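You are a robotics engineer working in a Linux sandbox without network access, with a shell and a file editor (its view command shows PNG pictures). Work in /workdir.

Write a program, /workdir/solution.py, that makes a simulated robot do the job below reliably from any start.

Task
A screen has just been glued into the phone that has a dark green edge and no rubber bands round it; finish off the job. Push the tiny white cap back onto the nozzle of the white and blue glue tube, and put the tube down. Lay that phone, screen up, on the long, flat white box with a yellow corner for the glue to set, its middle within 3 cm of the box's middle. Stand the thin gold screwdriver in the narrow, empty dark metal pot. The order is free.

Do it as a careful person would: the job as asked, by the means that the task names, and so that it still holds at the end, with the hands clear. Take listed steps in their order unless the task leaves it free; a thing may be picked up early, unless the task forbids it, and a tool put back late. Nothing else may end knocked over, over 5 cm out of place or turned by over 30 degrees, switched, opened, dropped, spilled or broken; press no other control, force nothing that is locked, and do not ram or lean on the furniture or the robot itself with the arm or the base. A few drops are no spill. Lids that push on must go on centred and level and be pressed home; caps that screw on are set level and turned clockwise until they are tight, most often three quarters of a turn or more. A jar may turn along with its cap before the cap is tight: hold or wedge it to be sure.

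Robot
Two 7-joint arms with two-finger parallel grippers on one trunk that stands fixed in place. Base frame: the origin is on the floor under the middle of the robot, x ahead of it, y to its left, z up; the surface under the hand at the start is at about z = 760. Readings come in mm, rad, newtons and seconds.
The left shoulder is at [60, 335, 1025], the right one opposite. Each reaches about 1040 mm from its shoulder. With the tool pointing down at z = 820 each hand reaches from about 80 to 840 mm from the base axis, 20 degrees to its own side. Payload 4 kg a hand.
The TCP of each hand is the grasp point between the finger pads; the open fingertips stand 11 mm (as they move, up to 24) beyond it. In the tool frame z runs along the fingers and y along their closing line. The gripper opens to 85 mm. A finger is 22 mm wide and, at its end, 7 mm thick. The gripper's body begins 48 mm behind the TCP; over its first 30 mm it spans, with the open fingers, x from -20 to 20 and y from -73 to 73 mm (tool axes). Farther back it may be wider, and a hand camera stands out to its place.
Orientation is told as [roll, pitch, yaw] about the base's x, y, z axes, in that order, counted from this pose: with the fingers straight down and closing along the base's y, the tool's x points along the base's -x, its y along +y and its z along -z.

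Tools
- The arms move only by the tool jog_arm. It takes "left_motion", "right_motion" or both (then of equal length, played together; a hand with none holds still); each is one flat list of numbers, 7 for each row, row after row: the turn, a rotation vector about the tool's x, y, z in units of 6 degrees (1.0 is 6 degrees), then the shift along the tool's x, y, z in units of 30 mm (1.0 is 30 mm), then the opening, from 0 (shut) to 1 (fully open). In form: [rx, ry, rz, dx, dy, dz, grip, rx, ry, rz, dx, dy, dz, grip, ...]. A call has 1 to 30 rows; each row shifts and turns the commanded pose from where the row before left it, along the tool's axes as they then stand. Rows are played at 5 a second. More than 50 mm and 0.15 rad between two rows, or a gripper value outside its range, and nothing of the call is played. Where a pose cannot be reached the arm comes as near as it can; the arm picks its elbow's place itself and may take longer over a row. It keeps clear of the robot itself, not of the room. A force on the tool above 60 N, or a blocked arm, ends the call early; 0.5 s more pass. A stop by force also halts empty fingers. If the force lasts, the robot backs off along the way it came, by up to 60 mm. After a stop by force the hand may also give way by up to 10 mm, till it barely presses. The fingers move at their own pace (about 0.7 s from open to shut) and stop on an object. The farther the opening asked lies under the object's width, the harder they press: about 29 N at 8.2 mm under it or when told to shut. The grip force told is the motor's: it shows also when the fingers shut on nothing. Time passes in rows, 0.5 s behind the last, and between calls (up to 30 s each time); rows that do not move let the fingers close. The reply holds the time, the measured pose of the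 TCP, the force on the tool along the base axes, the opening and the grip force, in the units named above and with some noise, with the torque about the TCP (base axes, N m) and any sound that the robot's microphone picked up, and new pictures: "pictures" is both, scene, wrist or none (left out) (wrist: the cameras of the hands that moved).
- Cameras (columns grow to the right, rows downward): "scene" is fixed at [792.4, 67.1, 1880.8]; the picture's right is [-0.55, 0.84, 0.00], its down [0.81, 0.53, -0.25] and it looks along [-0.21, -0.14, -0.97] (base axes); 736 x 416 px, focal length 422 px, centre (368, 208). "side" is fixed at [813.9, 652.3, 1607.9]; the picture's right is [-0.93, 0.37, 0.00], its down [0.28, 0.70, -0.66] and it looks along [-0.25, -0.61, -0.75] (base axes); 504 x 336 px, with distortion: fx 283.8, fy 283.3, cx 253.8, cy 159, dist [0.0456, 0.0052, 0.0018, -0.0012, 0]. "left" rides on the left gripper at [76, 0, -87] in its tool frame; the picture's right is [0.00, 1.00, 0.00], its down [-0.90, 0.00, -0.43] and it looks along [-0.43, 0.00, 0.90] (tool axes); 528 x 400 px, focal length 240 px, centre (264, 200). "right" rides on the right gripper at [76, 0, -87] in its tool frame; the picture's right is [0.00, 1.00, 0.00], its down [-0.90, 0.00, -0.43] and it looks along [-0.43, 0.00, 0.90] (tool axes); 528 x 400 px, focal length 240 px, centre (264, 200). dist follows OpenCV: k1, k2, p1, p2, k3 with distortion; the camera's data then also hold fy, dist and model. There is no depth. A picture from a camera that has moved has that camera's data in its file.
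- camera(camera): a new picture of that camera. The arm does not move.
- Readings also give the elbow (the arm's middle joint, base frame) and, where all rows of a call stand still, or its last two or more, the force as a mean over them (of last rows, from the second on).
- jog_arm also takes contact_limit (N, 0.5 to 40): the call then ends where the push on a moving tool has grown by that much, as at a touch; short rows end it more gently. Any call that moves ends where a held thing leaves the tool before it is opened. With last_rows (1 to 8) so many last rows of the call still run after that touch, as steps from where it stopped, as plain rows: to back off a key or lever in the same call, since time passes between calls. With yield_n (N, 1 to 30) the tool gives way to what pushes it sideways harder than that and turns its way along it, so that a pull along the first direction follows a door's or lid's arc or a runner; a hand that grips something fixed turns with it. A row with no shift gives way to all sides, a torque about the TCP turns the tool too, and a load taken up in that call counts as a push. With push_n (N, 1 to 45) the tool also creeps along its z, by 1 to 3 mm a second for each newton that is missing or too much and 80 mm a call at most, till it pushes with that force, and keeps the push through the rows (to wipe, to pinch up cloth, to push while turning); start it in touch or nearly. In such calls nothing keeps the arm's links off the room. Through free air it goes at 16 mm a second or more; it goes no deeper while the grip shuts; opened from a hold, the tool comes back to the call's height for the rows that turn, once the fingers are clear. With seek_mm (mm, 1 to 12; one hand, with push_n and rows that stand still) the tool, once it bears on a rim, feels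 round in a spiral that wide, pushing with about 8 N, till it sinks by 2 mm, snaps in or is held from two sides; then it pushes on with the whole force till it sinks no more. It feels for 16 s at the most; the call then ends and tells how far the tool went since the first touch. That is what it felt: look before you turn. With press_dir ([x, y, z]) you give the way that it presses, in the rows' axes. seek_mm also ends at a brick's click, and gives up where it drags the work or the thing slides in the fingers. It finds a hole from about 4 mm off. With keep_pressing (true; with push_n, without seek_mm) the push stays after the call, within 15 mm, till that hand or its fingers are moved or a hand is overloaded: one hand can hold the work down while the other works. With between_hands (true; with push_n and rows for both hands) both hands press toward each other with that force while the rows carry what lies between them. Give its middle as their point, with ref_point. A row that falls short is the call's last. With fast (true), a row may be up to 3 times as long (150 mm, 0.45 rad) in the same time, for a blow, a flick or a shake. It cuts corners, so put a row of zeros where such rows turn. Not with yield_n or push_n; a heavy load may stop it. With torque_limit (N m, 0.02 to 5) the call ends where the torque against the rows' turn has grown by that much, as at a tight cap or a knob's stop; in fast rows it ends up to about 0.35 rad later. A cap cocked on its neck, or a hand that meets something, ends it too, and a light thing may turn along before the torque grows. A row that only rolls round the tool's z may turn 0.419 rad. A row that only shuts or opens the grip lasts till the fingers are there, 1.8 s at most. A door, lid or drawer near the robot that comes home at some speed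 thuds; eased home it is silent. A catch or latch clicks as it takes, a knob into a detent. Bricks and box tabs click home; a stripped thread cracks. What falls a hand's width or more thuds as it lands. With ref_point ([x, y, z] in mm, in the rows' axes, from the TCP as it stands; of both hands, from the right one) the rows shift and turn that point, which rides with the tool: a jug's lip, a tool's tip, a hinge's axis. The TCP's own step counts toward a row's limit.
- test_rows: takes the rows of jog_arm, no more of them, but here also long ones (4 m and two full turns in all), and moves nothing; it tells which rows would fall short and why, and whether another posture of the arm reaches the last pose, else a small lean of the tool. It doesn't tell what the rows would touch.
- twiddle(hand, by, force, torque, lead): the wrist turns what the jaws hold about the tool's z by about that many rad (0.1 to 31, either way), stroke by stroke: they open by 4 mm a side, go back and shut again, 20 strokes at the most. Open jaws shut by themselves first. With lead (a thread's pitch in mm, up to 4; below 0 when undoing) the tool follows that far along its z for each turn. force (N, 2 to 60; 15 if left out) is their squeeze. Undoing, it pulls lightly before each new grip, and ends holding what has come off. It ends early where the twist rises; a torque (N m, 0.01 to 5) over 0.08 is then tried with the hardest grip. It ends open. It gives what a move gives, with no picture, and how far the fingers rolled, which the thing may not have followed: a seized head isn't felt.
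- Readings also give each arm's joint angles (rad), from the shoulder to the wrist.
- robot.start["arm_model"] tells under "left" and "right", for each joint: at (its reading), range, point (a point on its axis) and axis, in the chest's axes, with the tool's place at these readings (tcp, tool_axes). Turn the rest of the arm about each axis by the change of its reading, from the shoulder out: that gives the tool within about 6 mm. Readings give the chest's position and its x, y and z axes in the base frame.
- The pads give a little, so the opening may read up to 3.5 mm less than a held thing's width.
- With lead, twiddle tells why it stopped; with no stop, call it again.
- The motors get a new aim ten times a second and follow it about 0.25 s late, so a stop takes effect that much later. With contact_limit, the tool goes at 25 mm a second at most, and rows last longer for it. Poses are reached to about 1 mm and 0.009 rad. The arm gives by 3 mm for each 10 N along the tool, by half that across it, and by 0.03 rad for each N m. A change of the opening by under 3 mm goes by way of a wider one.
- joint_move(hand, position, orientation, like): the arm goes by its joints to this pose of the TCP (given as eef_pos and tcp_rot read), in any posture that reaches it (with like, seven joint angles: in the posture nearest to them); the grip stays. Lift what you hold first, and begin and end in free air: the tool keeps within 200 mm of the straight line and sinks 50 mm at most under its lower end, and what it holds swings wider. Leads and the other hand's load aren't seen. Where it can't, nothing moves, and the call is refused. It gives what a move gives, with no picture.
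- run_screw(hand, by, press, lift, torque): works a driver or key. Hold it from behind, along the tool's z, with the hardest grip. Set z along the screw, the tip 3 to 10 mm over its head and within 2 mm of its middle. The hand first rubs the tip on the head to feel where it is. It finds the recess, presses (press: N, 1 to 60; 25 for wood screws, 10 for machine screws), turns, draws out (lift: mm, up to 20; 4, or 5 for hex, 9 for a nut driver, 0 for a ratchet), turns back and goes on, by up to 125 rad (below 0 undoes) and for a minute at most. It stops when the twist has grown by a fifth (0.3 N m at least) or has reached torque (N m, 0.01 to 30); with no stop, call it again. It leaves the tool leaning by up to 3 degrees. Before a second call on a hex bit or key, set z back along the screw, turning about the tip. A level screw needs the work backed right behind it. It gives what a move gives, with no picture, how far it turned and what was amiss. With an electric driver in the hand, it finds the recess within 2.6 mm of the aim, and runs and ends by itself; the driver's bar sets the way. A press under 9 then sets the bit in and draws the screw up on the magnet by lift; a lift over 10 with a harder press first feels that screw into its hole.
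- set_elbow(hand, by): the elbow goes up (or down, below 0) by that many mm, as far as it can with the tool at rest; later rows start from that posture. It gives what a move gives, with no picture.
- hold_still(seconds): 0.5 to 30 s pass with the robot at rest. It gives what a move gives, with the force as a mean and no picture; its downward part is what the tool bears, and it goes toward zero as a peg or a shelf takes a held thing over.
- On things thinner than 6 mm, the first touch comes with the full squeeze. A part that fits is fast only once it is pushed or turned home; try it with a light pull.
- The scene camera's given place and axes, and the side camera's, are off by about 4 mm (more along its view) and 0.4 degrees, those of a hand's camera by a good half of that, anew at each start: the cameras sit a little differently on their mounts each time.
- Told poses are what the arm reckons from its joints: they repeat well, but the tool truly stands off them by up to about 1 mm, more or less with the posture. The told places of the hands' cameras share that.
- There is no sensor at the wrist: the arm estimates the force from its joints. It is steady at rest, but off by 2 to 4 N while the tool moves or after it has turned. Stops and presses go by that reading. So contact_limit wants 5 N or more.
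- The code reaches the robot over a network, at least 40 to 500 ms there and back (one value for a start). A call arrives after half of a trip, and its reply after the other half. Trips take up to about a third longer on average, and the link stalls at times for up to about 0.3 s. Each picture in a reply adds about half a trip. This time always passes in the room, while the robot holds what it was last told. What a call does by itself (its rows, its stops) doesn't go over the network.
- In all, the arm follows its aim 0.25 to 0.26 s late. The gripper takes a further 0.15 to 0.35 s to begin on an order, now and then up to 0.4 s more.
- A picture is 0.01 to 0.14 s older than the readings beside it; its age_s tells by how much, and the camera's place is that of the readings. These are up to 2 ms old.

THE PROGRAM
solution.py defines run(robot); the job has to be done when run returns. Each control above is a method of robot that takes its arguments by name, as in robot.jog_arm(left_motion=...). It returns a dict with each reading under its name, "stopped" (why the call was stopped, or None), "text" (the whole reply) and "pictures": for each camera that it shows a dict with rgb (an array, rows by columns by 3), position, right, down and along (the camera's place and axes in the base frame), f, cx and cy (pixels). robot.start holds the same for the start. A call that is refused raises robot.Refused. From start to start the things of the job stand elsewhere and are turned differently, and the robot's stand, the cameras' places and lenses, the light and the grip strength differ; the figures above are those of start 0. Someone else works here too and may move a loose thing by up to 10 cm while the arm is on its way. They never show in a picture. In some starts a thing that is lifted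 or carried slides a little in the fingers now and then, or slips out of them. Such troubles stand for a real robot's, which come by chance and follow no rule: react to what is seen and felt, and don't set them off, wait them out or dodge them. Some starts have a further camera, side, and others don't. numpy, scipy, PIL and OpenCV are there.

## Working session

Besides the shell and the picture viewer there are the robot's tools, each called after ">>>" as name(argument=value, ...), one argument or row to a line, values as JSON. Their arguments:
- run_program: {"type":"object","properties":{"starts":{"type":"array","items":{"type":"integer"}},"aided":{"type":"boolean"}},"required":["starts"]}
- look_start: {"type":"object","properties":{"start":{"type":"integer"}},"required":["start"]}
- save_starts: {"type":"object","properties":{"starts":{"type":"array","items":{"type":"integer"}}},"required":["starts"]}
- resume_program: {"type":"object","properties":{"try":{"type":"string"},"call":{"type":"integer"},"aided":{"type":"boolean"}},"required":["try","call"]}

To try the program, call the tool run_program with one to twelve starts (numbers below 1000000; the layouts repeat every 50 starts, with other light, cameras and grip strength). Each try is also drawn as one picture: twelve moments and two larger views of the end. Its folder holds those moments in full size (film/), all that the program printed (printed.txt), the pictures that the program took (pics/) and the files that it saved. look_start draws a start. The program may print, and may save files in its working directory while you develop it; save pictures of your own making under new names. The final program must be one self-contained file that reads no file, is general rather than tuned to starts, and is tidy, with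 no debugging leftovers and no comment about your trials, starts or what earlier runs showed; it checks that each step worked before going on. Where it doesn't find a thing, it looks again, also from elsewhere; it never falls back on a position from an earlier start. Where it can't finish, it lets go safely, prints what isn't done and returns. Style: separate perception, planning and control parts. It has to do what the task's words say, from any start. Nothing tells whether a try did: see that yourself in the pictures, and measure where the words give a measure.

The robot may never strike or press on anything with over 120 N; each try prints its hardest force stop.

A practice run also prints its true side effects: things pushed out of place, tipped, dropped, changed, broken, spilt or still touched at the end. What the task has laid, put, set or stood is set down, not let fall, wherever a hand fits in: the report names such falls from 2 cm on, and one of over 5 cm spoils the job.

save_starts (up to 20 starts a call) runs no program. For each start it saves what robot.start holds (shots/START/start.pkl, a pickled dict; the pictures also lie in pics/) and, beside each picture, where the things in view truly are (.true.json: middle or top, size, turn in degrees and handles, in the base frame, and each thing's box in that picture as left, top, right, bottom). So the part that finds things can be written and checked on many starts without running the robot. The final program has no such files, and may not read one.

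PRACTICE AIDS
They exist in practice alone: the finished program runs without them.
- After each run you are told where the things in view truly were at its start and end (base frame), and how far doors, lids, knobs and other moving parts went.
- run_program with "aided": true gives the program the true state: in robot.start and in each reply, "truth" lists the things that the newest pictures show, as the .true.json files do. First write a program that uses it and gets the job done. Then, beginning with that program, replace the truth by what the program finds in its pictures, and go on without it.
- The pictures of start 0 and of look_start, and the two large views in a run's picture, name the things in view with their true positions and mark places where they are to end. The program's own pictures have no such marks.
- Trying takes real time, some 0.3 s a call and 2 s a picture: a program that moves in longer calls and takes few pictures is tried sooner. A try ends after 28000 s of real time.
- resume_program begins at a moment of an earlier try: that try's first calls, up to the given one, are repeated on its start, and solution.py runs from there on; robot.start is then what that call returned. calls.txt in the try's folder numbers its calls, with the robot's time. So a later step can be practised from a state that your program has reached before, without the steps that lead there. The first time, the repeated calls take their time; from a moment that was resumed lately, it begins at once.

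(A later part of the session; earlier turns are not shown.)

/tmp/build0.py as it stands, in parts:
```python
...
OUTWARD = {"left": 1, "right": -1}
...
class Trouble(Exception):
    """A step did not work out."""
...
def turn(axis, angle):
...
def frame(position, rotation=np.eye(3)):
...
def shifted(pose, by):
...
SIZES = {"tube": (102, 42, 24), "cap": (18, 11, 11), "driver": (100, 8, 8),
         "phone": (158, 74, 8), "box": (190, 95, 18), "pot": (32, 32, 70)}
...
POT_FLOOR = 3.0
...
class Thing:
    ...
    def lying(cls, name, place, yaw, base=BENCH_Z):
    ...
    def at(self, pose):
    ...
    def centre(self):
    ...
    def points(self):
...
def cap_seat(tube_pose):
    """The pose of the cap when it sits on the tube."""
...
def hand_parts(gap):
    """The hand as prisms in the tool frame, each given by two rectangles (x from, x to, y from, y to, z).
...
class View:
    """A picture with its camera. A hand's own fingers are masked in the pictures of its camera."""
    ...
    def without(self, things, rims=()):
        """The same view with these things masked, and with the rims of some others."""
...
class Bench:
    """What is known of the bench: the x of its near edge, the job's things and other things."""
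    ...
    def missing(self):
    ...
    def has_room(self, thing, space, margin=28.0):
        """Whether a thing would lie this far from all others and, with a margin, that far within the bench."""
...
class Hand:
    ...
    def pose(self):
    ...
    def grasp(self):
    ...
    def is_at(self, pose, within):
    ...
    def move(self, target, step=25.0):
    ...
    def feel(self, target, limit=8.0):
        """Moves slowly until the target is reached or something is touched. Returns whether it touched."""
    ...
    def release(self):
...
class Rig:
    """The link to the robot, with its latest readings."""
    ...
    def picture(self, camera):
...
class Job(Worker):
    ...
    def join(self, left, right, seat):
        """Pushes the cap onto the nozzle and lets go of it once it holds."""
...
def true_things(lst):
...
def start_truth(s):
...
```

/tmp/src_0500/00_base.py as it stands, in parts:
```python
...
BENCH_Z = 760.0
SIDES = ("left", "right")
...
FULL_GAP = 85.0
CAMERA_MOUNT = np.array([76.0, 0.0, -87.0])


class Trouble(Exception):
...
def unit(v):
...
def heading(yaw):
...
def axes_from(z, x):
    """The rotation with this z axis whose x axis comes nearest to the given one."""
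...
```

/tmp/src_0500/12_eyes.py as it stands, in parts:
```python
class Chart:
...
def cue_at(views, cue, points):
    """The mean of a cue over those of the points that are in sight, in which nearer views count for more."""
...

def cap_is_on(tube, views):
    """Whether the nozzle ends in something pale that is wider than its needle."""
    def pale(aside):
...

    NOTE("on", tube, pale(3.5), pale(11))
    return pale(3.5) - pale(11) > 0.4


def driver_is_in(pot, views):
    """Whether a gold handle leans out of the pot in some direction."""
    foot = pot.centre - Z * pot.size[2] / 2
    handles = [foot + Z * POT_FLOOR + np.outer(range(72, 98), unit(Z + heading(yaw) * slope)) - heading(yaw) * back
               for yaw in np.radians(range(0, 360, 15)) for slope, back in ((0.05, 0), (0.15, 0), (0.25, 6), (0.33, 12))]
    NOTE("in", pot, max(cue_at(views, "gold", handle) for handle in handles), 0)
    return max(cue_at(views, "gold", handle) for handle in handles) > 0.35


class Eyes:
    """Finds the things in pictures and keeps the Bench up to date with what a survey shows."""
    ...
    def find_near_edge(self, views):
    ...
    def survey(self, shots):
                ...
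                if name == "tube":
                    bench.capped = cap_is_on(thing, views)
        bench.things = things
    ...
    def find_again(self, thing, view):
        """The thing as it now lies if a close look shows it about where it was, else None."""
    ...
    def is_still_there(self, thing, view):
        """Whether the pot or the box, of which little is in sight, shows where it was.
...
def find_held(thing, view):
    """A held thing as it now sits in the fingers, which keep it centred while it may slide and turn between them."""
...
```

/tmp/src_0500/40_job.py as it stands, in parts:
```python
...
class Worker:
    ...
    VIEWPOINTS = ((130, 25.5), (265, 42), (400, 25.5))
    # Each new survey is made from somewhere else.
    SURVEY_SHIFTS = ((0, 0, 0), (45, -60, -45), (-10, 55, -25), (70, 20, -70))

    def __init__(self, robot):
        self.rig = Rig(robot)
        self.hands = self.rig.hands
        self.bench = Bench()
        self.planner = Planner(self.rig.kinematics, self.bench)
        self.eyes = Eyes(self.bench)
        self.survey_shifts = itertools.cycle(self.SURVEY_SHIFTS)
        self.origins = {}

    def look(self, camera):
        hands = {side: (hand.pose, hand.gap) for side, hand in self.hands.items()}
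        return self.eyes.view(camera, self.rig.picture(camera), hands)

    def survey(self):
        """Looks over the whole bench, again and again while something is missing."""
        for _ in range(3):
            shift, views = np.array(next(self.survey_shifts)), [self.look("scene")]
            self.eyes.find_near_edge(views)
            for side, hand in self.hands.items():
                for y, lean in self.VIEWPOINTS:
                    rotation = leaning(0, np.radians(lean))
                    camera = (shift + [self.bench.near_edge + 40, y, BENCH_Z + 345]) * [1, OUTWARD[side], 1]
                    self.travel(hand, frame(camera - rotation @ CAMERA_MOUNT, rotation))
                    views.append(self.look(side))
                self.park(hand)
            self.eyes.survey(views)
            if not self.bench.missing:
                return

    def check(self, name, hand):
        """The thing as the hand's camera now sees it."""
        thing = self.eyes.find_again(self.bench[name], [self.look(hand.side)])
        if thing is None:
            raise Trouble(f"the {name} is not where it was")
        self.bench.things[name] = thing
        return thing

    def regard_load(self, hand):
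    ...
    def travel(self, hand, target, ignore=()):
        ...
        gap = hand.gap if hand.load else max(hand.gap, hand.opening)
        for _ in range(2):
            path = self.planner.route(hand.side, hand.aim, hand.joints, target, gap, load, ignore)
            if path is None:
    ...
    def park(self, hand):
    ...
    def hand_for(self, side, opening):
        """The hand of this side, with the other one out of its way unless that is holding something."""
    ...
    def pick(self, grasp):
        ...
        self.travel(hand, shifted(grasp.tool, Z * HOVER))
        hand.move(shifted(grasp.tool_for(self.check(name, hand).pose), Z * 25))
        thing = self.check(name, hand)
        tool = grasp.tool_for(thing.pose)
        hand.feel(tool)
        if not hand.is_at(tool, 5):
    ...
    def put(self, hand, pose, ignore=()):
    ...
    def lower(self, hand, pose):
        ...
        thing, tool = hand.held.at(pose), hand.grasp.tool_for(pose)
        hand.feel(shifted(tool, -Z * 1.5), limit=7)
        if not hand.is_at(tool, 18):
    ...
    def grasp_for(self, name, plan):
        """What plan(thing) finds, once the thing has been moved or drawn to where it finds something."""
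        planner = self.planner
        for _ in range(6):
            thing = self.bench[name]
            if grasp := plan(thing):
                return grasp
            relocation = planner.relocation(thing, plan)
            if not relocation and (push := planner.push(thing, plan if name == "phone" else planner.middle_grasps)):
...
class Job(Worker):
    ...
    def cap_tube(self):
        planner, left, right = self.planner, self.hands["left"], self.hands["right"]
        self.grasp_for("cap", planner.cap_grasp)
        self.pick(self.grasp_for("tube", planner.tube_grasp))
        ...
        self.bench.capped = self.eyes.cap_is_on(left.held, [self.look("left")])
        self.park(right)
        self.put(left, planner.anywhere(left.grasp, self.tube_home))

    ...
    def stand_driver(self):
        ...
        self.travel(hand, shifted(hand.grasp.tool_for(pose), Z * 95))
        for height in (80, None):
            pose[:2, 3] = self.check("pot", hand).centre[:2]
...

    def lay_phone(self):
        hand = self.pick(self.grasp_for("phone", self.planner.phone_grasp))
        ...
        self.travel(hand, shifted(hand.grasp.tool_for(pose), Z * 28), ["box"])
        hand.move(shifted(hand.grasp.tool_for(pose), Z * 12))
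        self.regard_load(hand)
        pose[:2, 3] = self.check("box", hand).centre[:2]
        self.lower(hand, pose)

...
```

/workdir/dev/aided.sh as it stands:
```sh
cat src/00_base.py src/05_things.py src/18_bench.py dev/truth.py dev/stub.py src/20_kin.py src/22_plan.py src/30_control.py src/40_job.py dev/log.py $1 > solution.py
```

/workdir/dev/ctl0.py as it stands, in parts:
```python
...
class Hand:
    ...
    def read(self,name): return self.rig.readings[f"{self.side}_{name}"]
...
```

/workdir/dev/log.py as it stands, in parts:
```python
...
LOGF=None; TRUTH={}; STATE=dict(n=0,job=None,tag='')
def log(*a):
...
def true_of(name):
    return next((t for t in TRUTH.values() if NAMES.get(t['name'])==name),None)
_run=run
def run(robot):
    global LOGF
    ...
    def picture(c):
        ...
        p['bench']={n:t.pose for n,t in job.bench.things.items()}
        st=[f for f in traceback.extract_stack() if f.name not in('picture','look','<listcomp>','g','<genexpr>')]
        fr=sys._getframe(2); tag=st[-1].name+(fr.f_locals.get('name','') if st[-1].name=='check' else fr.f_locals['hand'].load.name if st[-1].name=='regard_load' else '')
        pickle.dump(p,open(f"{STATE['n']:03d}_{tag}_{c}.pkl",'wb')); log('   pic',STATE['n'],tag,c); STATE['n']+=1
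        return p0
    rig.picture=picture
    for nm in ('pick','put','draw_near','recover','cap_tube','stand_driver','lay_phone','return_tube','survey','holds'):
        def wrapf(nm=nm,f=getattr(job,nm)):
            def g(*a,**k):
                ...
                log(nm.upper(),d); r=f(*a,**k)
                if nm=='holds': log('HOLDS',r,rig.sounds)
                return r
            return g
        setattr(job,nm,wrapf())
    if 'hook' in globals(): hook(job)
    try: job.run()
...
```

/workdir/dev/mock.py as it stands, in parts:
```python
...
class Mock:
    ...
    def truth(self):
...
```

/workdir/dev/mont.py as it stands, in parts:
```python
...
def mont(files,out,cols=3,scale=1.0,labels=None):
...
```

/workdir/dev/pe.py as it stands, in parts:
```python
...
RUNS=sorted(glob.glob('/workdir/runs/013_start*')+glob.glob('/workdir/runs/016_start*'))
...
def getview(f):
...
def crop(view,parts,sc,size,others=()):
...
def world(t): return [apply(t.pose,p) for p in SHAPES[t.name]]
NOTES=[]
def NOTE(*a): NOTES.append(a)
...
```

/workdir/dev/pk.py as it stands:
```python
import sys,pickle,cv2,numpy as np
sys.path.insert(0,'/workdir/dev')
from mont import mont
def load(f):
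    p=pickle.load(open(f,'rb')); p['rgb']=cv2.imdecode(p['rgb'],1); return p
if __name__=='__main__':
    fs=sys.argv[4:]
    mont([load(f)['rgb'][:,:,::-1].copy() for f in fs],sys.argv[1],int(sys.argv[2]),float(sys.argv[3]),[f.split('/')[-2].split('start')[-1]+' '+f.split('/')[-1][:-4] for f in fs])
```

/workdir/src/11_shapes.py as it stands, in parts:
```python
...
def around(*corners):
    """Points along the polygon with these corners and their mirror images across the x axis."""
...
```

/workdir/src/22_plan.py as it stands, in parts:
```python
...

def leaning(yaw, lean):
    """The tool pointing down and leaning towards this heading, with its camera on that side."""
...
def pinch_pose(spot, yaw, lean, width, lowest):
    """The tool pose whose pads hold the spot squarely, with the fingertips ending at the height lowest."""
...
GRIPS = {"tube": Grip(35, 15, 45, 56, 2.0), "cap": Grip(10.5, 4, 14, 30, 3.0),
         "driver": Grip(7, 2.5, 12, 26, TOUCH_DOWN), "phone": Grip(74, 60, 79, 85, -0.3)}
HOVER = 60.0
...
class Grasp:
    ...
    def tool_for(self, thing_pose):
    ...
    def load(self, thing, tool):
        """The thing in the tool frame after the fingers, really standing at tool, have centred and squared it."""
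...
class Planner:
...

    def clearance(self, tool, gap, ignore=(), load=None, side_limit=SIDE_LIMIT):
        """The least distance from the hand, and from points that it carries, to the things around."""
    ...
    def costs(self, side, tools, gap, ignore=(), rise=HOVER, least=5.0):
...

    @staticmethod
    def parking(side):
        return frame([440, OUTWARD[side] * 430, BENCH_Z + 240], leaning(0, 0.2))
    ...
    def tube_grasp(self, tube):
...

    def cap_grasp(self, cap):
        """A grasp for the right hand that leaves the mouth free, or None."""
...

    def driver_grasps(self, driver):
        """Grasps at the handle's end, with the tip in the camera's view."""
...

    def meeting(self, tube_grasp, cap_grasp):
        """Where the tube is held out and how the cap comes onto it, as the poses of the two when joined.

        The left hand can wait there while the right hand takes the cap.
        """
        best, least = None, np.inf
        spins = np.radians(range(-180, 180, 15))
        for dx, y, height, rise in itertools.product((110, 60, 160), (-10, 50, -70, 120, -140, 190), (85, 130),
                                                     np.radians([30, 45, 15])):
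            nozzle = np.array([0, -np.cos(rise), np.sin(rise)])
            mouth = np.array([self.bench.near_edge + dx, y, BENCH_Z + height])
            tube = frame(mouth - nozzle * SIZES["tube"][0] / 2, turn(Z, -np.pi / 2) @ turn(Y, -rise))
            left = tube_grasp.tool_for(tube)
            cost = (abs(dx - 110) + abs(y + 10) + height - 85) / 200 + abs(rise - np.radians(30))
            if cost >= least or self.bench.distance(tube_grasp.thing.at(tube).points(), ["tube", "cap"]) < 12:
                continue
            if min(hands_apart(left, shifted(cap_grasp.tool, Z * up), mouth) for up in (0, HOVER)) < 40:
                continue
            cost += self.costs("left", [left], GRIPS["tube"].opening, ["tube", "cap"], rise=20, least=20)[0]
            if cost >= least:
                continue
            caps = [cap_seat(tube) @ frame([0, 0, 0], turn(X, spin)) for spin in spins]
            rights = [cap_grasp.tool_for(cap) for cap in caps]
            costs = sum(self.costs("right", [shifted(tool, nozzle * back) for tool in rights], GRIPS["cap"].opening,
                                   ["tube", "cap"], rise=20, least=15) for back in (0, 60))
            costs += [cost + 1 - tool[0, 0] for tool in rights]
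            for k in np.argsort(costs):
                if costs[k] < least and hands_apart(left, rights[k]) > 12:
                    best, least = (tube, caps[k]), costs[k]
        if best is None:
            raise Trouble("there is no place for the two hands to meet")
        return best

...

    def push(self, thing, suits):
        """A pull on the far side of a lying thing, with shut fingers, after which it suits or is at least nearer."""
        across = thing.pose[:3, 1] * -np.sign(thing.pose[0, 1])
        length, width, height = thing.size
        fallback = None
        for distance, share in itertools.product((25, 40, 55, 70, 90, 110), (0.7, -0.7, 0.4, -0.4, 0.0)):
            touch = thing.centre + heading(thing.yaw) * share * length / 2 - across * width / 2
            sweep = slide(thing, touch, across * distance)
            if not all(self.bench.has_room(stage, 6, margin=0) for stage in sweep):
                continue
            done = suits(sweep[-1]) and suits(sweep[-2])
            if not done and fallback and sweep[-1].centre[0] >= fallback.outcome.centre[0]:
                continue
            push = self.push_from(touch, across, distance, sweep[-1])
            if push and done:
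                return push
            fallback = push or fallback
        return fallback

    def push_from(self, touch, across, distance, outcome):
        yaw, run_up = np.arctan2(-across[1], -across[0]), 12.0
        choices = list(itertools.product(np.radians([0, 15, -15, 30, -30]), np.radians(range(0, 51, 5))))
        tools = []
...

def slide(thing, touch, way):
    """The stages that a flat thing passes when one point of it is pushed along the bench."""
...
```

```bash
cd /workdir; cat > /tmp/a.py <<'E'
exec(open('/workdir/dev/pe.py').read())
class R: pass
def planner(s):
    r=R(); r.start=pickle.load(open(f'/workdir/shots/{s}/start.pkl','rb')); lst,o=start_truth(s); th,cl=true_things(lst)
    return Planner(Rig(r).kinematics,Bench(519+o[0],th,cl))
P=planner(3); b=P.bench; b.things={'tube':b['tube']}
cap=Thing.lying('cap',[640,-200],0)
spins=np.radians(range(-180,180,30))
for TL in (15,30):
  tg=Grasp('left',pinch_pose(b['tube'].centre+10*b['tube'].axis,b['tube'].yaw+np.pi,np.radians(TL),35,762),b['tube'],0)
  for L in (30,40,50):
    g=Grasp('right',pinch_pose(cap.centre,0,np.radians(L),10.5,760-2.3),cap,0)
    print('tube lean',TL,'cap lean',L)
    for height,rise in ((85,30),(130,30),(130,45),(180,30),(130,15),(100,0)):
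        rise=np.radians(rise); nozzle = np.array([0, -np.cos(rise), np.sin(rise)]); mouth=np.array([680,-10,760+height])
        tube = frame(mouth - nozzle * 51, turn(Z, -np.pi / 2) @ turn(Y, -rise)); left=tg.tool_for(tube)
        rights=[g.tool_for(cap_seat(tube)@frame([0,0,0],turn(X,s))) for s in spins]
        c=sum(P.costs("right", [shifted(tool, nozzle * back) for tool in rights], 30,["tube", "cap"], rise=20, least=15) for back in (0, 60))
        print('  ',height,round(np.degrees(rise)),'L%.1f'%P.costs("left", [left], 56, ["tube", "cap"], rise=20, least=20)[0],' '.join(f"{hands_apart(left,r):3.0f}{'+' if k<np.inf else '-'}" for r,k in zip(rights,c)))
E
python3 /tmp/a.py
```

```text
tube lean 15 cap lean 30
   85 30 L0.0  23-  17-  10-   8-   1+   2+   1-   2-   1-   8-  10-  17-
   130 30 L0.0  23-  17-  10-   8-   1+   2+   1-   2-   1-   8-  10-  17-
   130 45 L0.0  23-  17-  10-   8+   1+   2+   1-   2-   1-   8-  10-  17-
   180 30 L0.2  23-  17-  10-   8-   1+   2+   1-   2-   1-   8-  10-  17-
   130 15 Linf  23-  17-  10-   8-   1+   2+   1+   2-   1-   8-  10-  17-
   100 0 Linf  23-  17-  10-   8-   1-   2+   1+   2-   1-   8-  10-  17-
tube lean 15 cap lean 40
   85 30 L0.0  23-  18-  10-  11-   4+   2+   2+   2-   4-  11-  10-  18-
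   130 30 L0.0  23-  18-  10-  11-   4+   2+   2+   2-   4-  11-  10-  18-
   130 45 L0.0  23-  18+  10+  11-   4+   2+   2-   2-   4-  11-  10-  18-
   180 30 L0.2  23-  18+  10-  11-   4+   2+   2-   2-   4-  11-  10-  18-
   130 15 Linf  23-  18-  10-  11-   4-   2+   2+   2-   4-  11-  10-  18-
   100 0 Linf  23-  18-  10-  11-   4+   2-   2+   2-   4-  11-  10-  18-
tube lean 15 cap lean 50
   85 30 L0.0  24-  19-  10-  11-   8+   2+   1+   2-   8-  11-  10-  19-
   130 30 L0.0  24-  19-  10+  11-   8+   2+   1+   2-   8-  11-  10-  19-
   130 45 L0.0  24+  19+  10+  11-   8+   2+   1-   2-   8-  11-  10-  19-
   180 30 L0.2  24+  19+  10+  11-   8+   2+   1+   2-   8-  11-  10-  19-
   130 15 Linf  24-  19-  10-  11-   8+   2+   1+   2-   8-  11-  10-  19-
   100 0 Linf  24-  19-  10-  11-   8+   2-   1+   2-   8-  11-  10-  19-
tube lean 30 cap lean 30
   85 30 L0.4  21-  10-   6-   4-   2+   1+   0-   1-   2-   4-   6-  10-
   130 30 Linf  21-  10-   6-   4-   2+   1+   0-   1-   2-   4-   6-  10-
   130 45 L0.0  21-  10-   6-   4+   2+   1+   0-   1-   2-   4-   6-  10-
   180 30 Linf  21-  10-   6-   4-   2+   1+   0-   1-   2-   4-   6-  10-
   130 15 Linf  21-  10-   6-   4-   2+   1+   0+   1-   2-   4-   6-  10-
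   100 0 Linf  21-  10-   6-   4-   2-   1+   0+   1-   2-   4-   6-  10-
tube lean 30 cap lean 40
   85 30 L0.4  22-  12-   4-   4-   2+   2+   1+   2-   2-   4-   4-  12-
   130 30 Linf  22-  12-   4-   4-   2+   2+   1+   2-   2-   4-   4-  12-
   130 45 L0.0  22-  12+   4+   4-   2+   2+   1-   2-   2-   4-   4-  12-
   180 30 Linf  22-  12+   4-   4-   2+   2+   1-   2-   2-   4-   4-  12-
   130 15 Linf  22-  12-   4-   4-   2-   2+   1+   2-   2-   4-   4-  12-
   100 0 Linf  22-  12-   4-   4-   2+   2-   1+   2-   2-   4-   4-  12-
tube lean 30 cap lean 50
   85 30 L0.4  21-  13-   4-   4-   0+   0+   1+   0-   0-   4-   4-  13-
   130 30 Linf  21-  13-   4+   4-   0+   0+   1+   0-   0-   4-   4-  13-
   130 45 L0.0  21+  13+   4+   4-   0+   0+   1-   0-   0-   4-   4-  13-
   180 30 Linf  21+  13+   4+   4-   0+   0+   1+   0-   0-   4-   4-  13-
   130 15 Linf  21-  13-   4-   4-   0+   0+   1+   0-   0-   4-   4-  13-
   100 0 Linf  21-  13-   4-   4-   0+   0-   1+   0-   0-   4-   4-  13-
```

```bash
cd /workdir; python3 - <<'E'
p='src/22_plan.py'; s=open(p).read()

# general push
old=s[s.index('    def push(self, thing, suits):'):s.index('    def push_from')]
new='''    def push(self, thing, suits):
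        """A push with shut fingers after which a lying thing suits, or else at least lies nearer or more freely."""
        def room(stage):
            return self.bench.distance(stage.points(), [thing.name])

        def merit(stage):
            return min(room(stage), 30) - max(stage.centre[0] - self.bench.near_edge - 130, 0)

        fallback, most, space = None, merit(thing) + 3, min(6, room(thing) - 1.5)
        for touches in pushing_spots(thing):
            for distance, (touch, way) in itertools.product((25, 40, 55, 70, 90, 110), touches):
                sweep = slide(thing, touch, way * distance)
                if not all(self.bench.has_room(stage, space, margin=0) for stage in sweep):
                    continue
                done = suits(sweep[-1]) and suits(sweep[-2])
                if (done or merit(sweep[-1]) > most) and (push := self.push_from(touch, way, distance, sweep[-1])):
                    if done:
                        return push
                    fallback, most = push, merit(sweep[-1])
        return fallback

'''
s=s.replace(old,new)
s=s.replace('''def slide(thing, touch, way):''','''def pushing_spots(thing):
    """Where a thing can be touched and which way it is pushed from there: on its far side, its near side, its ends."""
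    along = heading(thing.yaw) * thing.size[0] / 2
    across = heading(thing.yaw + np.pi / 2) * thing.size[1] / 2
    across *= -np.sign(across[0])
    for side in (1, -1):
        yield [(thing.centre + along * share - across * side, unit(across) * side) for share in (0.7, -0.7, 0.4, -0.4, 0)]
    if thing.name == "phone":
        yield [(thing.centre - along * end - across * share, unit(along * end + across * share * slant))
               for end in (1, -1) for share in (0.55, -0.55) for slant in (1, 1.7)]


def slide(thing, touch, way):''')

# viewpoint, other hand as an obstacle
s=s.replace('''    @staticmethod
    def parking(side):''','''    def viewpoint(self, thing):
        """The side and the tool pose for a close look at a small thing from above, or None."""
        choices = list(itertools.product(np.radians([0, 40, -40, 80, -80]), np.radians([25.5, 40]), (175, 225)))
        tools = []
        for yaw, lean, distance in choices:
            rotation = leaning(yaw, lean)
            tools.append(frame(thing.centre - rotation @ (CAMERA_MOUNT + CAMERA_AXIS * distance), rotation))
        for side in reversed(SIDES):
            costs = self.costs(side, tools, FULL_GAP, rise=20, least=20) + np.abs(choices) @ [0.3, 1, 0.02]
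            if costs.min() < np.inf:
                return side, tools[costs.argmin()]
        return None

    @staticmethod
    def parking(side):''')
s=s.replace('''    def clearance(self, tool, gap,''','''    def among(self, obstacles):
        """The planner for the same bench with these further things around."""
        return Planner(self.kinematics, replace(self.bench, clutter=self.bench.clutter + obstacles))

    def clearance(self, tool, gap,''')

old=s[s.index('    def meeting(self'):s.index('    @staticmethod\n    def cap_tool')]
new='''    def meeting(self, tube_grasp, cap_grasp):
        """Where the tube is held out and how the cap comes onto it, as the poses of the two when joined, or None.

        The left hand can wait there while the right hand takes the cap.
        """
        best, least = None, np.inf
        spins = np.radians(range(-180, 180, 15))
        heights_and_rises = ((85, 30), (85, 45), (130, 30), (130, 45), (85, 15), (135, 60), (145, 75))
        for dx, y, (height, rise) in itertools.product((110, 60, 160), (-10, 50, -70, 120, -140, 190), heights_and_rises):
            nozzle = turn(X, -np.radians(rise)) @ -Y
            mouth = np.array([self.bench.near_edge + dx, y, BENCH_Z + height])
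            tube = frame(mouth - nozzle * SIZES["tube"][0] / 2, axes_from(np.cross(nozzle, X), nozzle))
            left = tube_grasp.tool_for(tube)
            cost = (abs(dx - 110) + abs(y + 10) + height - 85) / 200 + abs(rise - 30) / 60
            if cost >= least or self.bench.distance(tube_grasp.thing.at(tube).points(), ["tube", "cap"]) < 12:
                continue
            if min(hands_apart(left, shifted(cap_grasp.tool, Z * up), mouth) for up in (0, HOVER, 2 * HOVER)) < 40:
                continue
            cost += self.costs("left", [left], GRIPS["tube"].opening, ["tube", "cap"], rise=20, least=20)[0]
            if cost >= least:
                continue
            caps = [cap_seat(tube) @ frame([0, 0, 0], turn(X, spin)) for spin in spins]
            rights = [cap_grasp.tool_for(cap) for cap in caps]
            costs = sum(self.costs("right", [shifted(tool, nozzle * back) for tool in rights], GRIPS["cap"].opening,
                                   ["tube", "cap"], rise=20, least=15) for back in (0, 60))
            costs += [cost + 1 - tool[0, 0] for tool in rights]
            for k in np.argsort(costs):
                if costs[k] < least and hands_apart(left, rights[k]) > 12:
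                    best, least = (tube, caps[k]), costs[k]
        return best

'''
s=s.replace(old,new)
old=s[s.index('    def cap_grasp(self, cap):'):s.index('    def driver_grasps')]
new='''    def cap_grasp(self, cap, tube_grasp):
        """A grasp for the right hand that leaves the mouth free and with which it can meet the left one, or None."""
        if cap.upright:
            grasps = self.grasps(cap, ["right"], 0, np.radians(range(0, 360, 15)), range(0, 31, 5), -30)
        else:
            grasps = self.grasps(cap, ["right"], 0, [cap.yaw], range(35, 51, 5), 200)
        return next((grasp for grasp in grasps[:1] if self.meeting(tube_grasp, grasp)), None)

'''
s=s.replace(old,new)
open(p,'w').write(s)

p='src/00_base.py'; s=open(p).read()
s=s.replace('CAMERA_MOUNT = np.array([76.0, 0.0, -87.0])\n','CAMERA_MOUNT = np.array([76.0, 0.0, -87.0])\nCAMERA_AXIS = np.array([-0.43, 0.0, 0.9])\n')
open(p,'w').write(s)
E
cat > /tmp/a.py <<'E'
exec(open('/workdir/dev/pe.py').read())
r=np.radians(30); n=turn(X,-r)@-Y; print(n, np.abs(axes_from(np.cross(n,X),n)-turn(Z,-np.pi/2)@turn(Y,-r)).max())
class R: pass
def planner(s):
    r=R(); r.start=pickle.load(open(f'/workdir/shots/{s}/start.pkl','rb')); lst,o=start_truth(s); th,cl=true_things(lst)
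    return Planner(Rig(r).kinematics,Bench(519+o[0],th,cl))
rng=np.random.default_rng(int(sys.argv[1]))
for s in rng.permutation(35)[:8]:
    P=planner(s); b=P.bench; tg=P.tube_grasp(b['tube']); home=b['cap']; out=''
    lean=lambda g: round(np.degrees(np.arccos(-g.tool[2,2])))
    for k in range(8):
        while True:
            cap=Thing.lying('cap',home.centre+rng.normal(0,55,3)+[0,50,0],rng.uniform(0,7))
            if b.has_room(cap,30,10): break
        b.things['cap']=cap; t0=time.time(); g=P.cap_grasp(cap,tg); 
        if not P.viewpoint(cap): out+=' NOVIEW'
        if not g:
            rel=P.relocation(cap,lambda c:P.cap_grasp(c,tg))
            out+=f' reloc[{np.degrees(rel[1].yaw):.0f};{time.time()-t0:.0f}s]' if rel else ' STUCK'+('' if P.middle_grasps(cap) else '!'); continue
        tube,_=P.meeting(tg,g); out+=f' ok{lean(g)}(r{np.degrees(np.arcsin(tube[2,0])):.0f})'
    print(s,b.near_edge,'tube lean',lean(tg),out)
E
export OMP_NUM_THREADS=1 OPENBLAS_NUM_THREADS=1; python3 /tmp/a.py 0 > /tmp/o1 2>&1 & python3 /tmp/a.py 1 > /tmp/o2 2>&1; wait; cat /tmp/o1 /tmp/o2
```

```text
Still running in the background as job /tmp/bash_jobs.1000/6eca389b6586 (pid 5771).
```

```bash
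cd /workdir; python3 - <<'E'
p='src/40_job.py'; s=open(p).read()
old=s[s.index('    # Each new survey is made from somewhere else.'):s.index('        for _ in range(2):\n            path = self.planner.route')]
new='''    # Each new survey is made from somewhere else.
    SURVEY_SHIFTS = ((0, 0, 0), (-10, 50, -10), (5, -55, 10), (-15, 25, -30))

    def __init__(self, robot):
        self.rig = Rig(robot)
        self.hands = self.rig.hands
        self.bench = Bench()
        self.planner = Planner(self.rig.kinematics, self.bench)
        self.eyes = Eyes(self.bench)
        self.survey_shifts = itertools.cycle(self.SURVEY_SHIFTS)
        self.origins = {}

    def survey(self):
        """Looks over the whole bench, and again from elsewhere while something is missing."""
        if not self.bench.near_edge:
            self.eyes.find_near_edge([View(self.rig.picture("scene"))])
        shots = {side: [] for side in SIDES}
        for shift in itertools.islice(self.survey_shifts, 3):
            for side, hand in self.hands.items():
                for y, lean in self.VIEWPOINTS:
                    rotation = leaning(0, np.radians(lean))
                    camera = np.add(shift, [self.bench.near_edge + 40, y, BENCH_Z + 345]) * [1, OUTWARD[side], 1]
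                    self.travel(hand, frame(camera - rotation @ CAMERA_MOUNT, rotation))
                    shots[side].append((self.rig.picture(side), hand.pose))
                self.park(hand)
            self.eyes.survey(shots)
            if not self.bench.missing:
                return

    def look(self, hand):
        return self.eyes.view(hand.side, self.rig.picture(hand.side), hand.pose, hand.gap)

    def locate(self, name, hand):
        """The thing as the hand's camera now sees it."""
        thing = self.eyes.find_again(self.bench[name], self.look(hand))
        if thing is None:
            raise Trouble(f"the {name} is not where it was")
        self.bench.things[name] = thing
        return thing

    def inspect(self, name):
        """Takes a close look at a thing that is too small for a survey to tell how it lies."""
        if viewpoint := self.planner.viewpoint(self.bench[name]):
            hand = self.hand_for(viewpoint[0], FULL_GAP)
            self.travel(hand, viewpoint[1])
            self.locate(name, hand)

    def regard_load(self, hand, destination=None):
        """Finds out how the held thing now sits in the fingers, and that its destination has not been moved."""
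        view = self.look(hand)
        hand.held = find_held(hand.held, view)
        if destination and not self.eyes.is_still_there(self.bench[destination], view.without([hand.held])):
            raise Trouble(f"the {destination} is not where it was")

    def travel(self, hand, target, ignore=()):
        load = hand.load.points() if hand.load else None
        gap = hand.gap if hand.load else max(hand.gap, hand.opening)
        planner = self.planner.among([box for other in self.hands.values() if other is not hand and other.load
                                      for box in (other.held, *hand_boxes(other.pose, other.gap))])
'''
s=s.replace(old,new).replace("path = self.planner.route(hand.side","path = planner.route(hand.side")
s=s.replace('''        hand.move(shifted(grasp.tool_for(self.check(name, hand).pose), Z * 25))
        thing = self.check(name, hand)
        tool = grasp.tool_for(thing.pose)
''','''        for height in (25, None):
            thing = self.locate(name, hand)
            if thing.axis @ grasp.thing.axis < 0.85:
                raise Trouble(f"the {name} does not lie as it seemed to")
            tool = grasp.tool_for(thing.pose)
            if height:
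                hand.move(shifted(tool, Z * height))
''')
s=s.replace('''        for _ in range(6):
            thing = self.bench[name]
''','''        for _ in range(6):
            if name == "cap":
                self.inspect(name)
            thing = self.bench[name]
''')
s=s.replace("hand.feel(shifted(tool, -Z * 1.5), limit=7)","hand.feel(shifted(tool, -Z * 1.5), limit=7) or hand.feel(shifted(tool, -Z * 8), limit=7)") if False else s
old=s[s.index('        self.grasp_for("cap", planner.cap_grasp)'):s.index('        self.park(right)\n        self.put(left')]
new='''        tube_grasp = self.grasp_for("tube", planner.tube_grasp)
        cap_grasp = self.grasp_for("cap", lambda cap: planner.cap_grasp(cap, tube_grasp))
        self.pick(self.grasp_for("tube", planner.tube_grasp))
        meeting = planner.meeting(left.grasp, cap_grasp)
        if not meeting:
            raise Trouble("there is no place for the two hands to meet")
        self.travel(left, left.grasp.tool_for(meeting[0]))
        self.pick(cap_grasp)
        self.join(left, right, meeting[1])
        self.bench.capped = True
'''
s=s.replace(old,new)
old=s[s.index('        for height in (80, None):'):s.index('    def lay_phone')]
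new='''        for destination in (None, "pot"):
            self.regard_load(hand, destination)
            tool = hand.grasp.tool_for(pose)
            hand.move(shifted(tool, Z * 80))
        hand.feel(shifted(tool, -Z * 4), limit=6)
        if not hand.is_at(tool, 15):
            raise Trouble("the screwdriver did not go down into the pot")
        self.regard_load(hand, "pot")
        hand.release()
        hand.move(shifted(hand.aim, Z * 25 - hand.aim[:3, 2] * 35), step=12)
        self.bench.potted = driver_is_in(self.bench["pot"], [self.look(hand)])
        hand.move(shifted(hand.aim, Z * 40))

'''
s=s.replace(old,new)
s=s.replace('''        hand.move(shifted(hand.grasp.tool_for(pose), Z * 12))
        self.regard_load(hand)
        pose[:2, 3] = self.check("box", hand).centre[:2]
''','''        self.regard_load(hand, "box")
''')
open(p,'w').write(s)

p='src/22_plan.py'; s=open(p).read()
s=s.replace('''def leaning(yaw, lean):''','''def hand_boxes(tool, gap):
    """A hand as obstacles for the other one."""
    bounds = [(part.min((0, 1, 2)), part.max((0, 1, 2))) for part in hand_parts(gap)]
    return [Thing("hand", tool @ frame((low + high) / 2), tuple(high - low)) for low, high in bounds]


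def leaning(yaw, lean):''')
open(p,'w').write(s)

p='src/12_eyes.py'; s=open(p).read()
s=s.replace('''def cap_is_on(tube, views):
    """Whether the nozzle ends in something pale that is wider than its needle."""''','''def cap_is_on(tube, views, expected):
    """Whether the nozzle ends in something pale that is wider than its needle."""''')
s=s.replace("return pale(3.5) - pale(11) > 0.4","return pale(3.5) - pale(11) > (0.36 if expected else 0.46)")
s=s.replace("bench.capped = cap_is_on(thing, views)","bench.capped = cap_is_on(thing, views, bench.capped)")
open(p,'w').write(s)
E
cat > /tmp/b.py <<'E'
exec(open('/workdir/dev/pe.py').read())
ims=[];N=[];Y_=[];No=[]
for r in RUNS:
    for f in sorted(glob.glob(f'{r}/*_stand_driver_*.pkl')):
        v=getview(f); NOTES.clear(); driver_is_in(v.truth['pot'],[v]); Y_.append(round(float(NOTES[-1][2]),2))
        ims.append(crop(v,world(v.truth['pot']),1,(200,300))); N.append(v.name[:3]+str(Y_[-1]))
        for sh in ([45,0,0],[-45,0,0],[0,45,0],[0,-45,0]): driver_is_in(v.truth['pot'].at(shifted(v.truth['pot'].pose,sh)),[v]); No.append(round(float(NOTES[-1][2]),2))
print(sorted(Y_),sorted(No)[-20:]); mont(ims,'/tmp/m.png',8,1,N)
E
python3 /tmp/b.py; cat /tmp/o1 /tmp/o2
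```

```text
[0.0, 0.0, 0.0, 0.0, 0.0, 0.0, 0.0, 0.0, 0.0, 0.0, 0.0, 0.07, 0.07, 0.08, 0.09, 0.09, 0.12, 0.14, 0.21, 0.24, 0.25, 0.26, 0.28, 0.39, 0.42, 0.42, 0.43, 0.45, 0.45, 0.51, 0.53, 0.56, 0.56, 0.57, 0.6, 0.6, 0.62, 0.66, 0.66, 0.68, 0.72, 0.75, 0.76, 0.78, 0.8, 0.81, 0.87, 0.92] [0.58, 0.58, 0.58, 0.58, 0.59, 0.61, 0.62, 0.62, 0.63, 0.64, 0.65, 0.68, 0.7, 0.77, 0.77, 0.77, 0.77, 0.88, 0.89, 0.93]
[ 0.        -0.8660254  0.5      ] 2.220446049250313e-16
6 519.0 tube lean 20  reloc[45;5s] ok35(r60) ok35(r60) ok40(r60) reloc[45;5s] ok35(r60) ok35(r60) ok35(r60)
0 519.0 tube lean 15  reloc[-0;3s] reloc[-0;3s] ok35(r60) reloc[-0;3s] ok40(r60) reloc[-0;3s] reloc[-0;3s] ok40(r60)
9 569.0 tube lean 20  reloc[45;4s] ok35(r60) ok40(r45) ok45(r45) ok50(r45) ok50(r45) ok40(r45) ok35(r60)
7 519.0 tube lean 15  reloc[45;4s] reloc[45;4s] reloc[45;4s] reloc[45;4s] ok35(r75) reloc[45;4s] ok35(r75) ok40(r75)
34 619.0 tube lean 30  reloc[45;5s] reloc[90;7s] STUCK! ok40(r60) ok40(r60) reloc[45;6s] ok40(r60) ok40(r60)
3 569.0 tube lean 20  ok45(r45) ok40(r60) ok45(r45) ok45(r45) ok35(r60) ok35(r60) ok35(r60) ok40(r60)
23 619.0 tube lean 30  reloc[90;118s] ok50(r45) STUCK! ok45(r45) ok35(r60) reloc[45;6s] reloc[90;8s] ok35(r60)
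16 619.0 tube lean 20  ok35(r60) reloc[-0;3s] ok50(r60) ok40(r60) STUCK! reloc[-0;3s] ok35(r60) ok45(r60)
```

View /tmp/m.png

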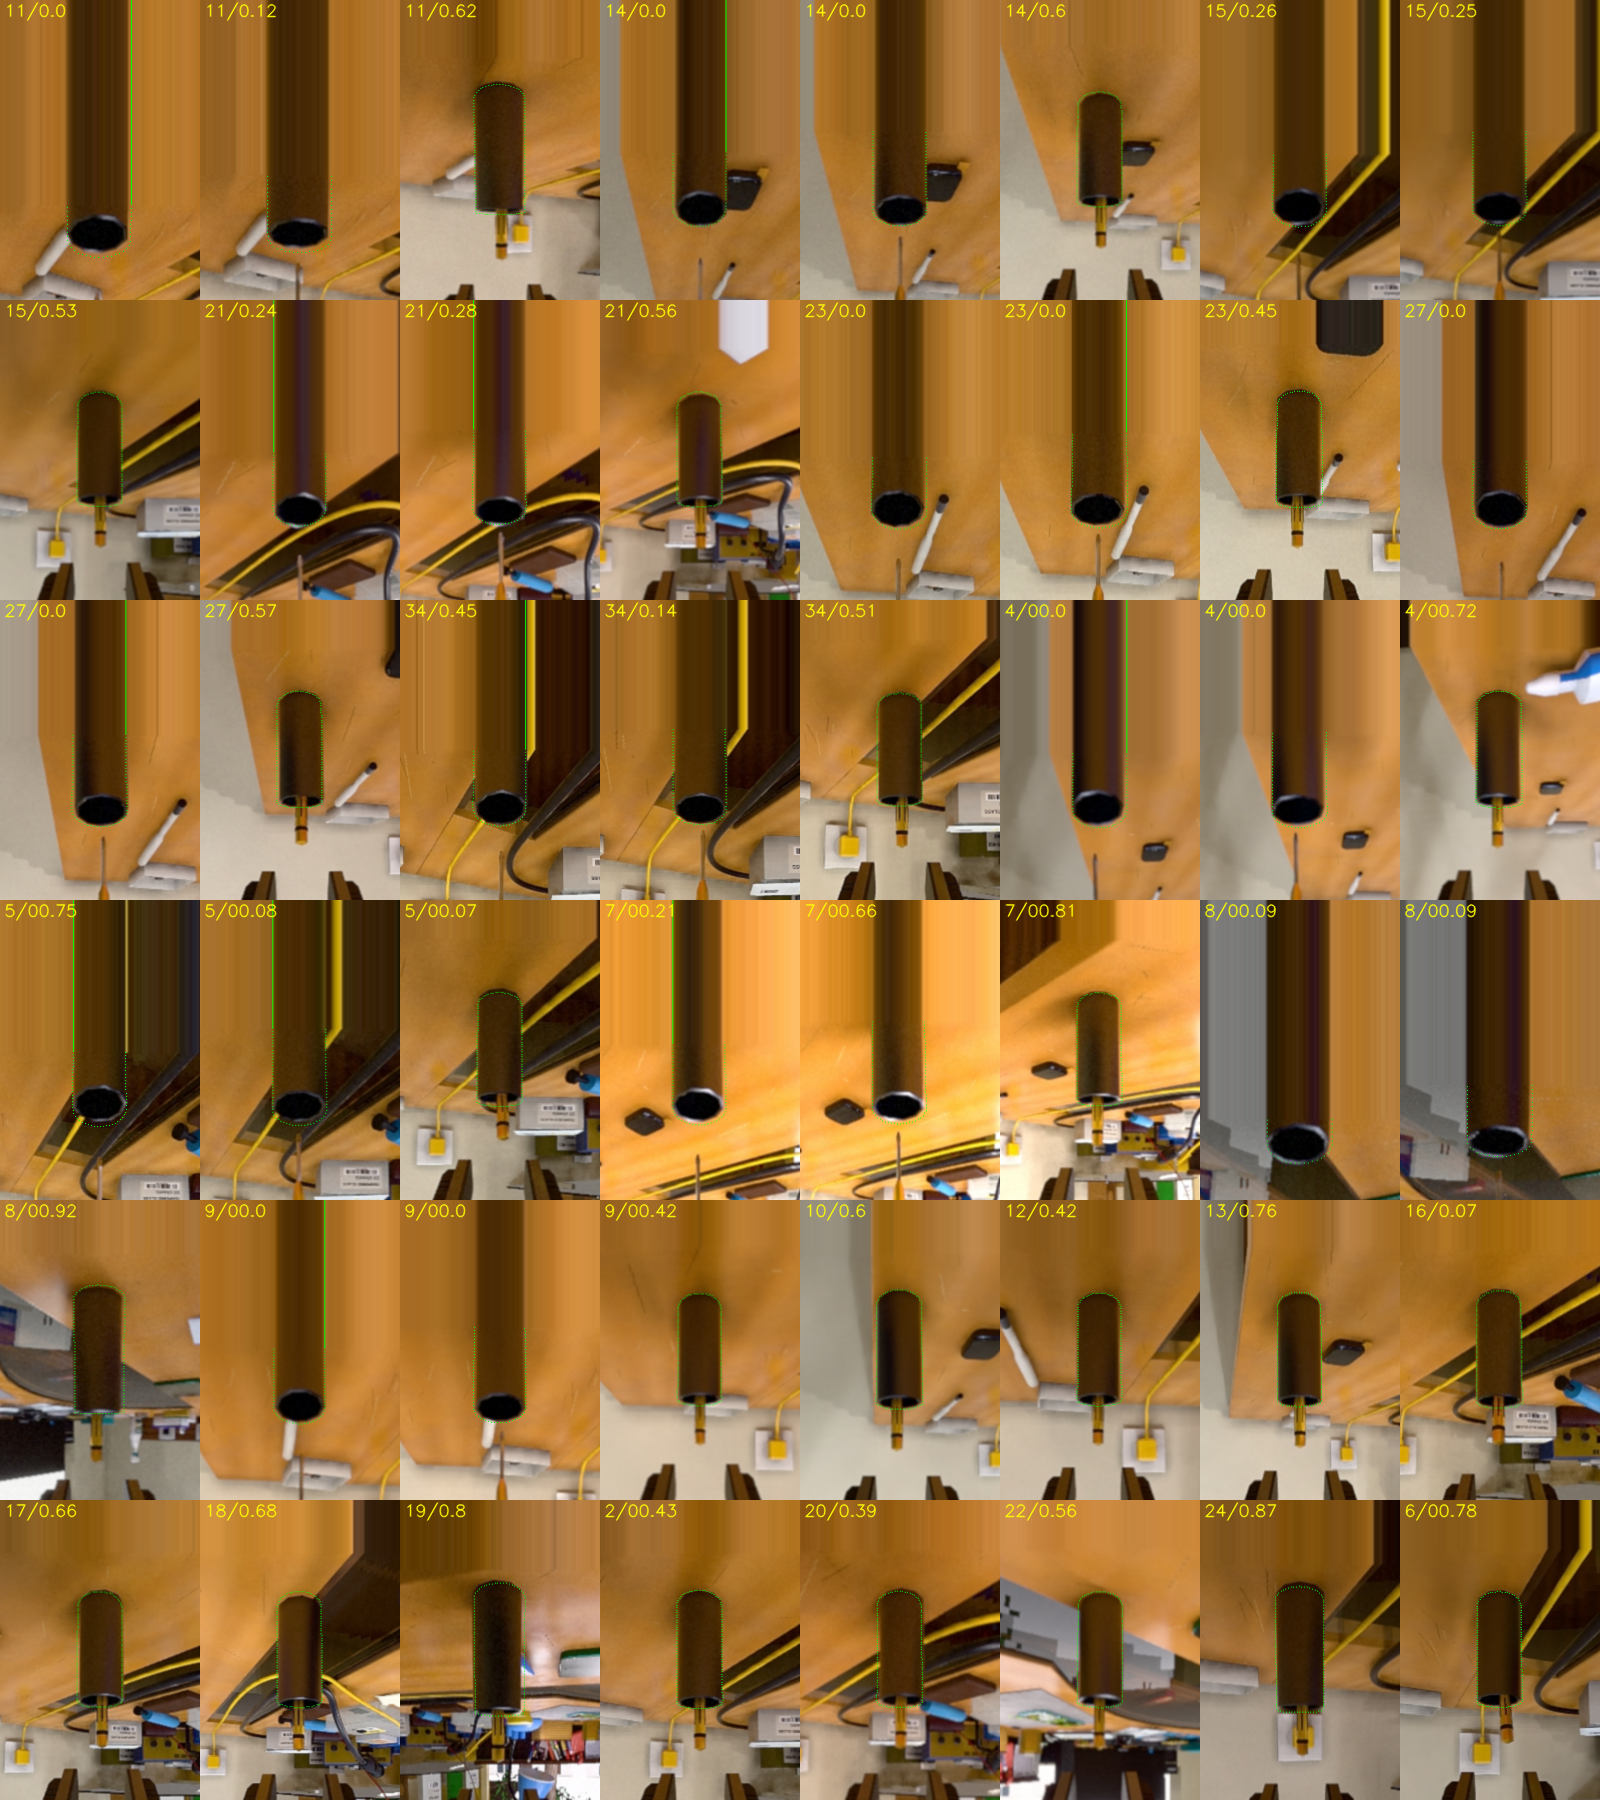

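```bash
cd /workdir; kill -- -$(cat /tmp/bash_jobs.1000/6eca389b6586/pid); cat /tmp/o1; python3 - <<'E'
p='src/12_eyes.py'; s=open(p).read()
old=s[s.index('def driver_is_in'):s.index('class Eyes')]
new='''def driver_is_in(pot, views):
    """Whether a handle, as warm in colour as gold or wood, leans out of the pot in some direction."""
    foot = pot.centre - Z * pot.size[2] / 2
    handles = [foot + Z * POT_FLOOR + np.outer(range(76, 98), unit(Z + heading(yaw) * slope)) - heading(yaw) * back
               for yaw in np.radians(range(0, 360, 15)) for slope, back in ((0.05, 0), (0.15, 0), (0.25, 6), (0.33, 12))]
    NOTE("in", pot, max(cue_at(views, "gold", handle) + cue_at(views, "wood", handle) for handle in handles), 0)
    return max(cue_at(views, "gold", handle) + cue_at(views, "wood", handle) for handle in handles) > 0.4


'''
s=s.replace(old,new); open(p,'w').write(s)
E
cat > /tmp/b.py <<'E'
exec(open('/workdir/dev/pe.py').read())
Y_=[]
for r in RUNS:
    for f in sorted(glob.glob(f'{r}/*_stand_driver_*.pkl'))[-1:]:
        v=getview(f); NOTES.clear(); driver_is_in(v.truth['pot'],[v]); Y_.append(round(float(NOTES[-1][2]),2))
print(sorted(Y_))
E
python3 /tmp/b.py
cat > /tmp/a.py <<'E'
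exec(open('/workdir/dev/pe.py').read())
class R: pass
def planner(s):
    r=R(); r.start=pickle.load(open(f'/workdir/shots/{s}/start.pkl','rb')); lst,o=start_truth(s); th,cl=true_things(lst)
    return Planner(Rig(r).kinematics,Bench(519+o[0],th,cl))
lean=lambda g: round(np.degrees(np.arccos(-g.tool[2,2])))
for s in range(int(sys.argv[1]),35,2):
    P=planner(s); b=P.bench; tg=P.tube_grasp(b['tube']); t0=time.time()
    g=P.cap_grasp(b['cap'],tg); m=g and P.meeting(tg,g)
    print(s,b.near_edge,lean(tg),g and lean(g),m and (m[0][:3,3]-[b.near_edge,0,760]).round(),m and np.degrees(np.arcsin(m[0][2,0])).round(),round(time.time()-t0),flush=True)
E
export OMP_NUM_THREADS=1 OPENBLAS_NUM_THREADS=1; timeout 300 python3 /tmp/a.py 0 > /tmp/o1 2>&1 & timeout 300 python3 /tmp/a.py 1 > /tmp/o2 2>&1; wait; paste /tmp/o1 /tmp/o2
```

```text
[0.87, 0.87, 0.88, 0.9, 0.92, 0.92, 0.92, 0.92, 0.93, 0.94, 0.94, 0.94, 0.94, 0.94, 0.94, 0.95, 0.95, 0.95, 0.96, 0.97, 0.97, 0.98, 0.98, 0.99]
0 519.0 15 0 [110.  34.  60.] 30.0 0	1 519.0 15 0 [110.  34.  60.] 30.0 0
2 619.0 30 0 [60. 94. 60.] 30.0 6	3 569.0 20 0 [110.  34.  60.] 30.0 0
4 569.0 15 0 [110.  34.  60.] 30.0 0	5 569.0 20 0 [110.  34.  60.] 30.0 0
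6 519.0 20 0 [110.  34.  60.] 30.0 0	7 519.0 15 0 [110.  34.  60.] 30.0 0
8 519.0 15 0 [110.  34.  60.] 30.0 0	9 569.0 20 0 [110.  34.  60.] 30.0 0
10 519.0 20 0 [110.  34.  60.] 30.0 0	11 569.0 20 0 [110.  34.  60.] 30.0 0
12 519.0 20 0 [110.  34.  60.] 30.0 0	13 569.0 20 0 [110.  34.  60.] 30.0 0
14 569.0 25 0 [110.  34.  60.] 30.0 0	15 619.0 30 0 [60. 26. 49.] 45.0 5
16 619.0 20 5 [60. 34. 60.] 30.0 1	17 569.0 20 5 [110.  34.  60.] 30.0 0
18 569.0 20 0 [110.  34.  60.] 30.0 0	19 569.0 15 0 [110.  34.  60.] 30.0 0
20 519.0 15 0 [110.  34.  60.] 30.0 0	21 619.0 35 0 [60. 26. 49.] 45.0 7
22 569.0 15 0 [110.  34.  60.] 30.0 0	23 619.0 30 0 [60. 26. 49.] 45.0 6
24 569.0 20 0 [110.  34.  60.] 30.0 0	25 519.0 15 0 [110.  34.  60.] 30.0 0
26 519.0 20 0 [110.  34.  60.] 30.0 0	27 619.0 30 0 [60. 26. 49.] 45.0 5
28 519.0 15 0 [110.  34.  60.] 30.0 0	29 519.0 15 0 [110.  34.  60.] 30.0 0
30 619.0 20 5 [60. 34. 60.] 30.0 1	31 569.0 20 0 [110.  34.  60.] 30.0 0
32 569.0 15 0 [110.  94.  60.] 30.0 1	33 569.0 15 0 [110.  34.  60.] 30.0 0
34 619.0 30 0 [60. 94. 60.] 30.0 6	
```

```bash
cd /workdir; sed -i 's/itertools.product((110, 60, 160), (-10, 50/itertools.product((110, 85, 60, 160), (-10, 50/; s|cost = (abs(dx - 110) + abs(y + 10) + height - 85) / 200|cost = (2 * abs(dx - 110) + abs(y + 10) + height - 85) / 200|' src/22_plan.py
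python3 - <<'E'
p='dev/log.py'; s=open(p).read()
old=s[s.index("        st=[f for f in traceback"):s.index("        pickle.dump(p,")]
new='''        fr=sys._getframe(1)
        if fr.f_code.co_name=='look': fr=fr.f_back
        nm=fr.f_code.co_name; tag={'locate':'check'}.get(nm,nm)+(fr.f_locals['name'] if nm=='locate' else fr.f_locals['hand'].load.name if nm=='regard_load' else '')
'''
s=s.replace(old,new)
s=s.replace("_run=run\n",'''def off(thing):
    t=true_of(thing.name)
    if not t: return f"{thing.centre.round()}"
    tt=true_things([t])[0][thing.name]
    return f"{thing.centre.round()} err {(thing.centre-t['centre']).round(1)} yaw {np.degrees(thing.yaw):.0f}/{np.degrees(tt.yaw):.0f} tilt {np.degrees(np.arccos(thing.pose[2,2])):.0f}/{t.get('tilt')}"
def NOTE(key,thing,*nums):
    if sys._getframe(1).f_code.co_name!='search' and LOGF: log('     .',sys._getframe(1).f_code.co_name,key,off(thing),*[round(float(n),2) for n in nums[:3]])
_run=run
''')
s=s.replace("                if nm=='holds': log('HOLDS',r,rig.sounds)\n","""                if nm=='holds': log('HOLDS',r,rig.sounds)
                if nm=='survey':
                    b=job.bench; log('   = edge',b.near_edge,'capped',b.capped,'potted',b.potted,'missing',b.missing,'clutter',len(b.clutter),'mount',{s:e.round(1).tolist() for s,e in job.eyes.mount_errors.items()})
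                    for t in b.things.values(): log('   =',t.name,off(t))
""")
s=s.replace("'survey','holds')","'survey','holds','inspect')")
open(p,'w').write(s)
E
echo 'cat src/*.py dev/truth.py dev/log.py $1 > solution.py' > dev/build.sh; sh dev/build.sh; python3 -c "import solution"; python3 -m pyflakes solution.py 2>&1 | head
```

```text
python3.13: No module named pyflakes
```

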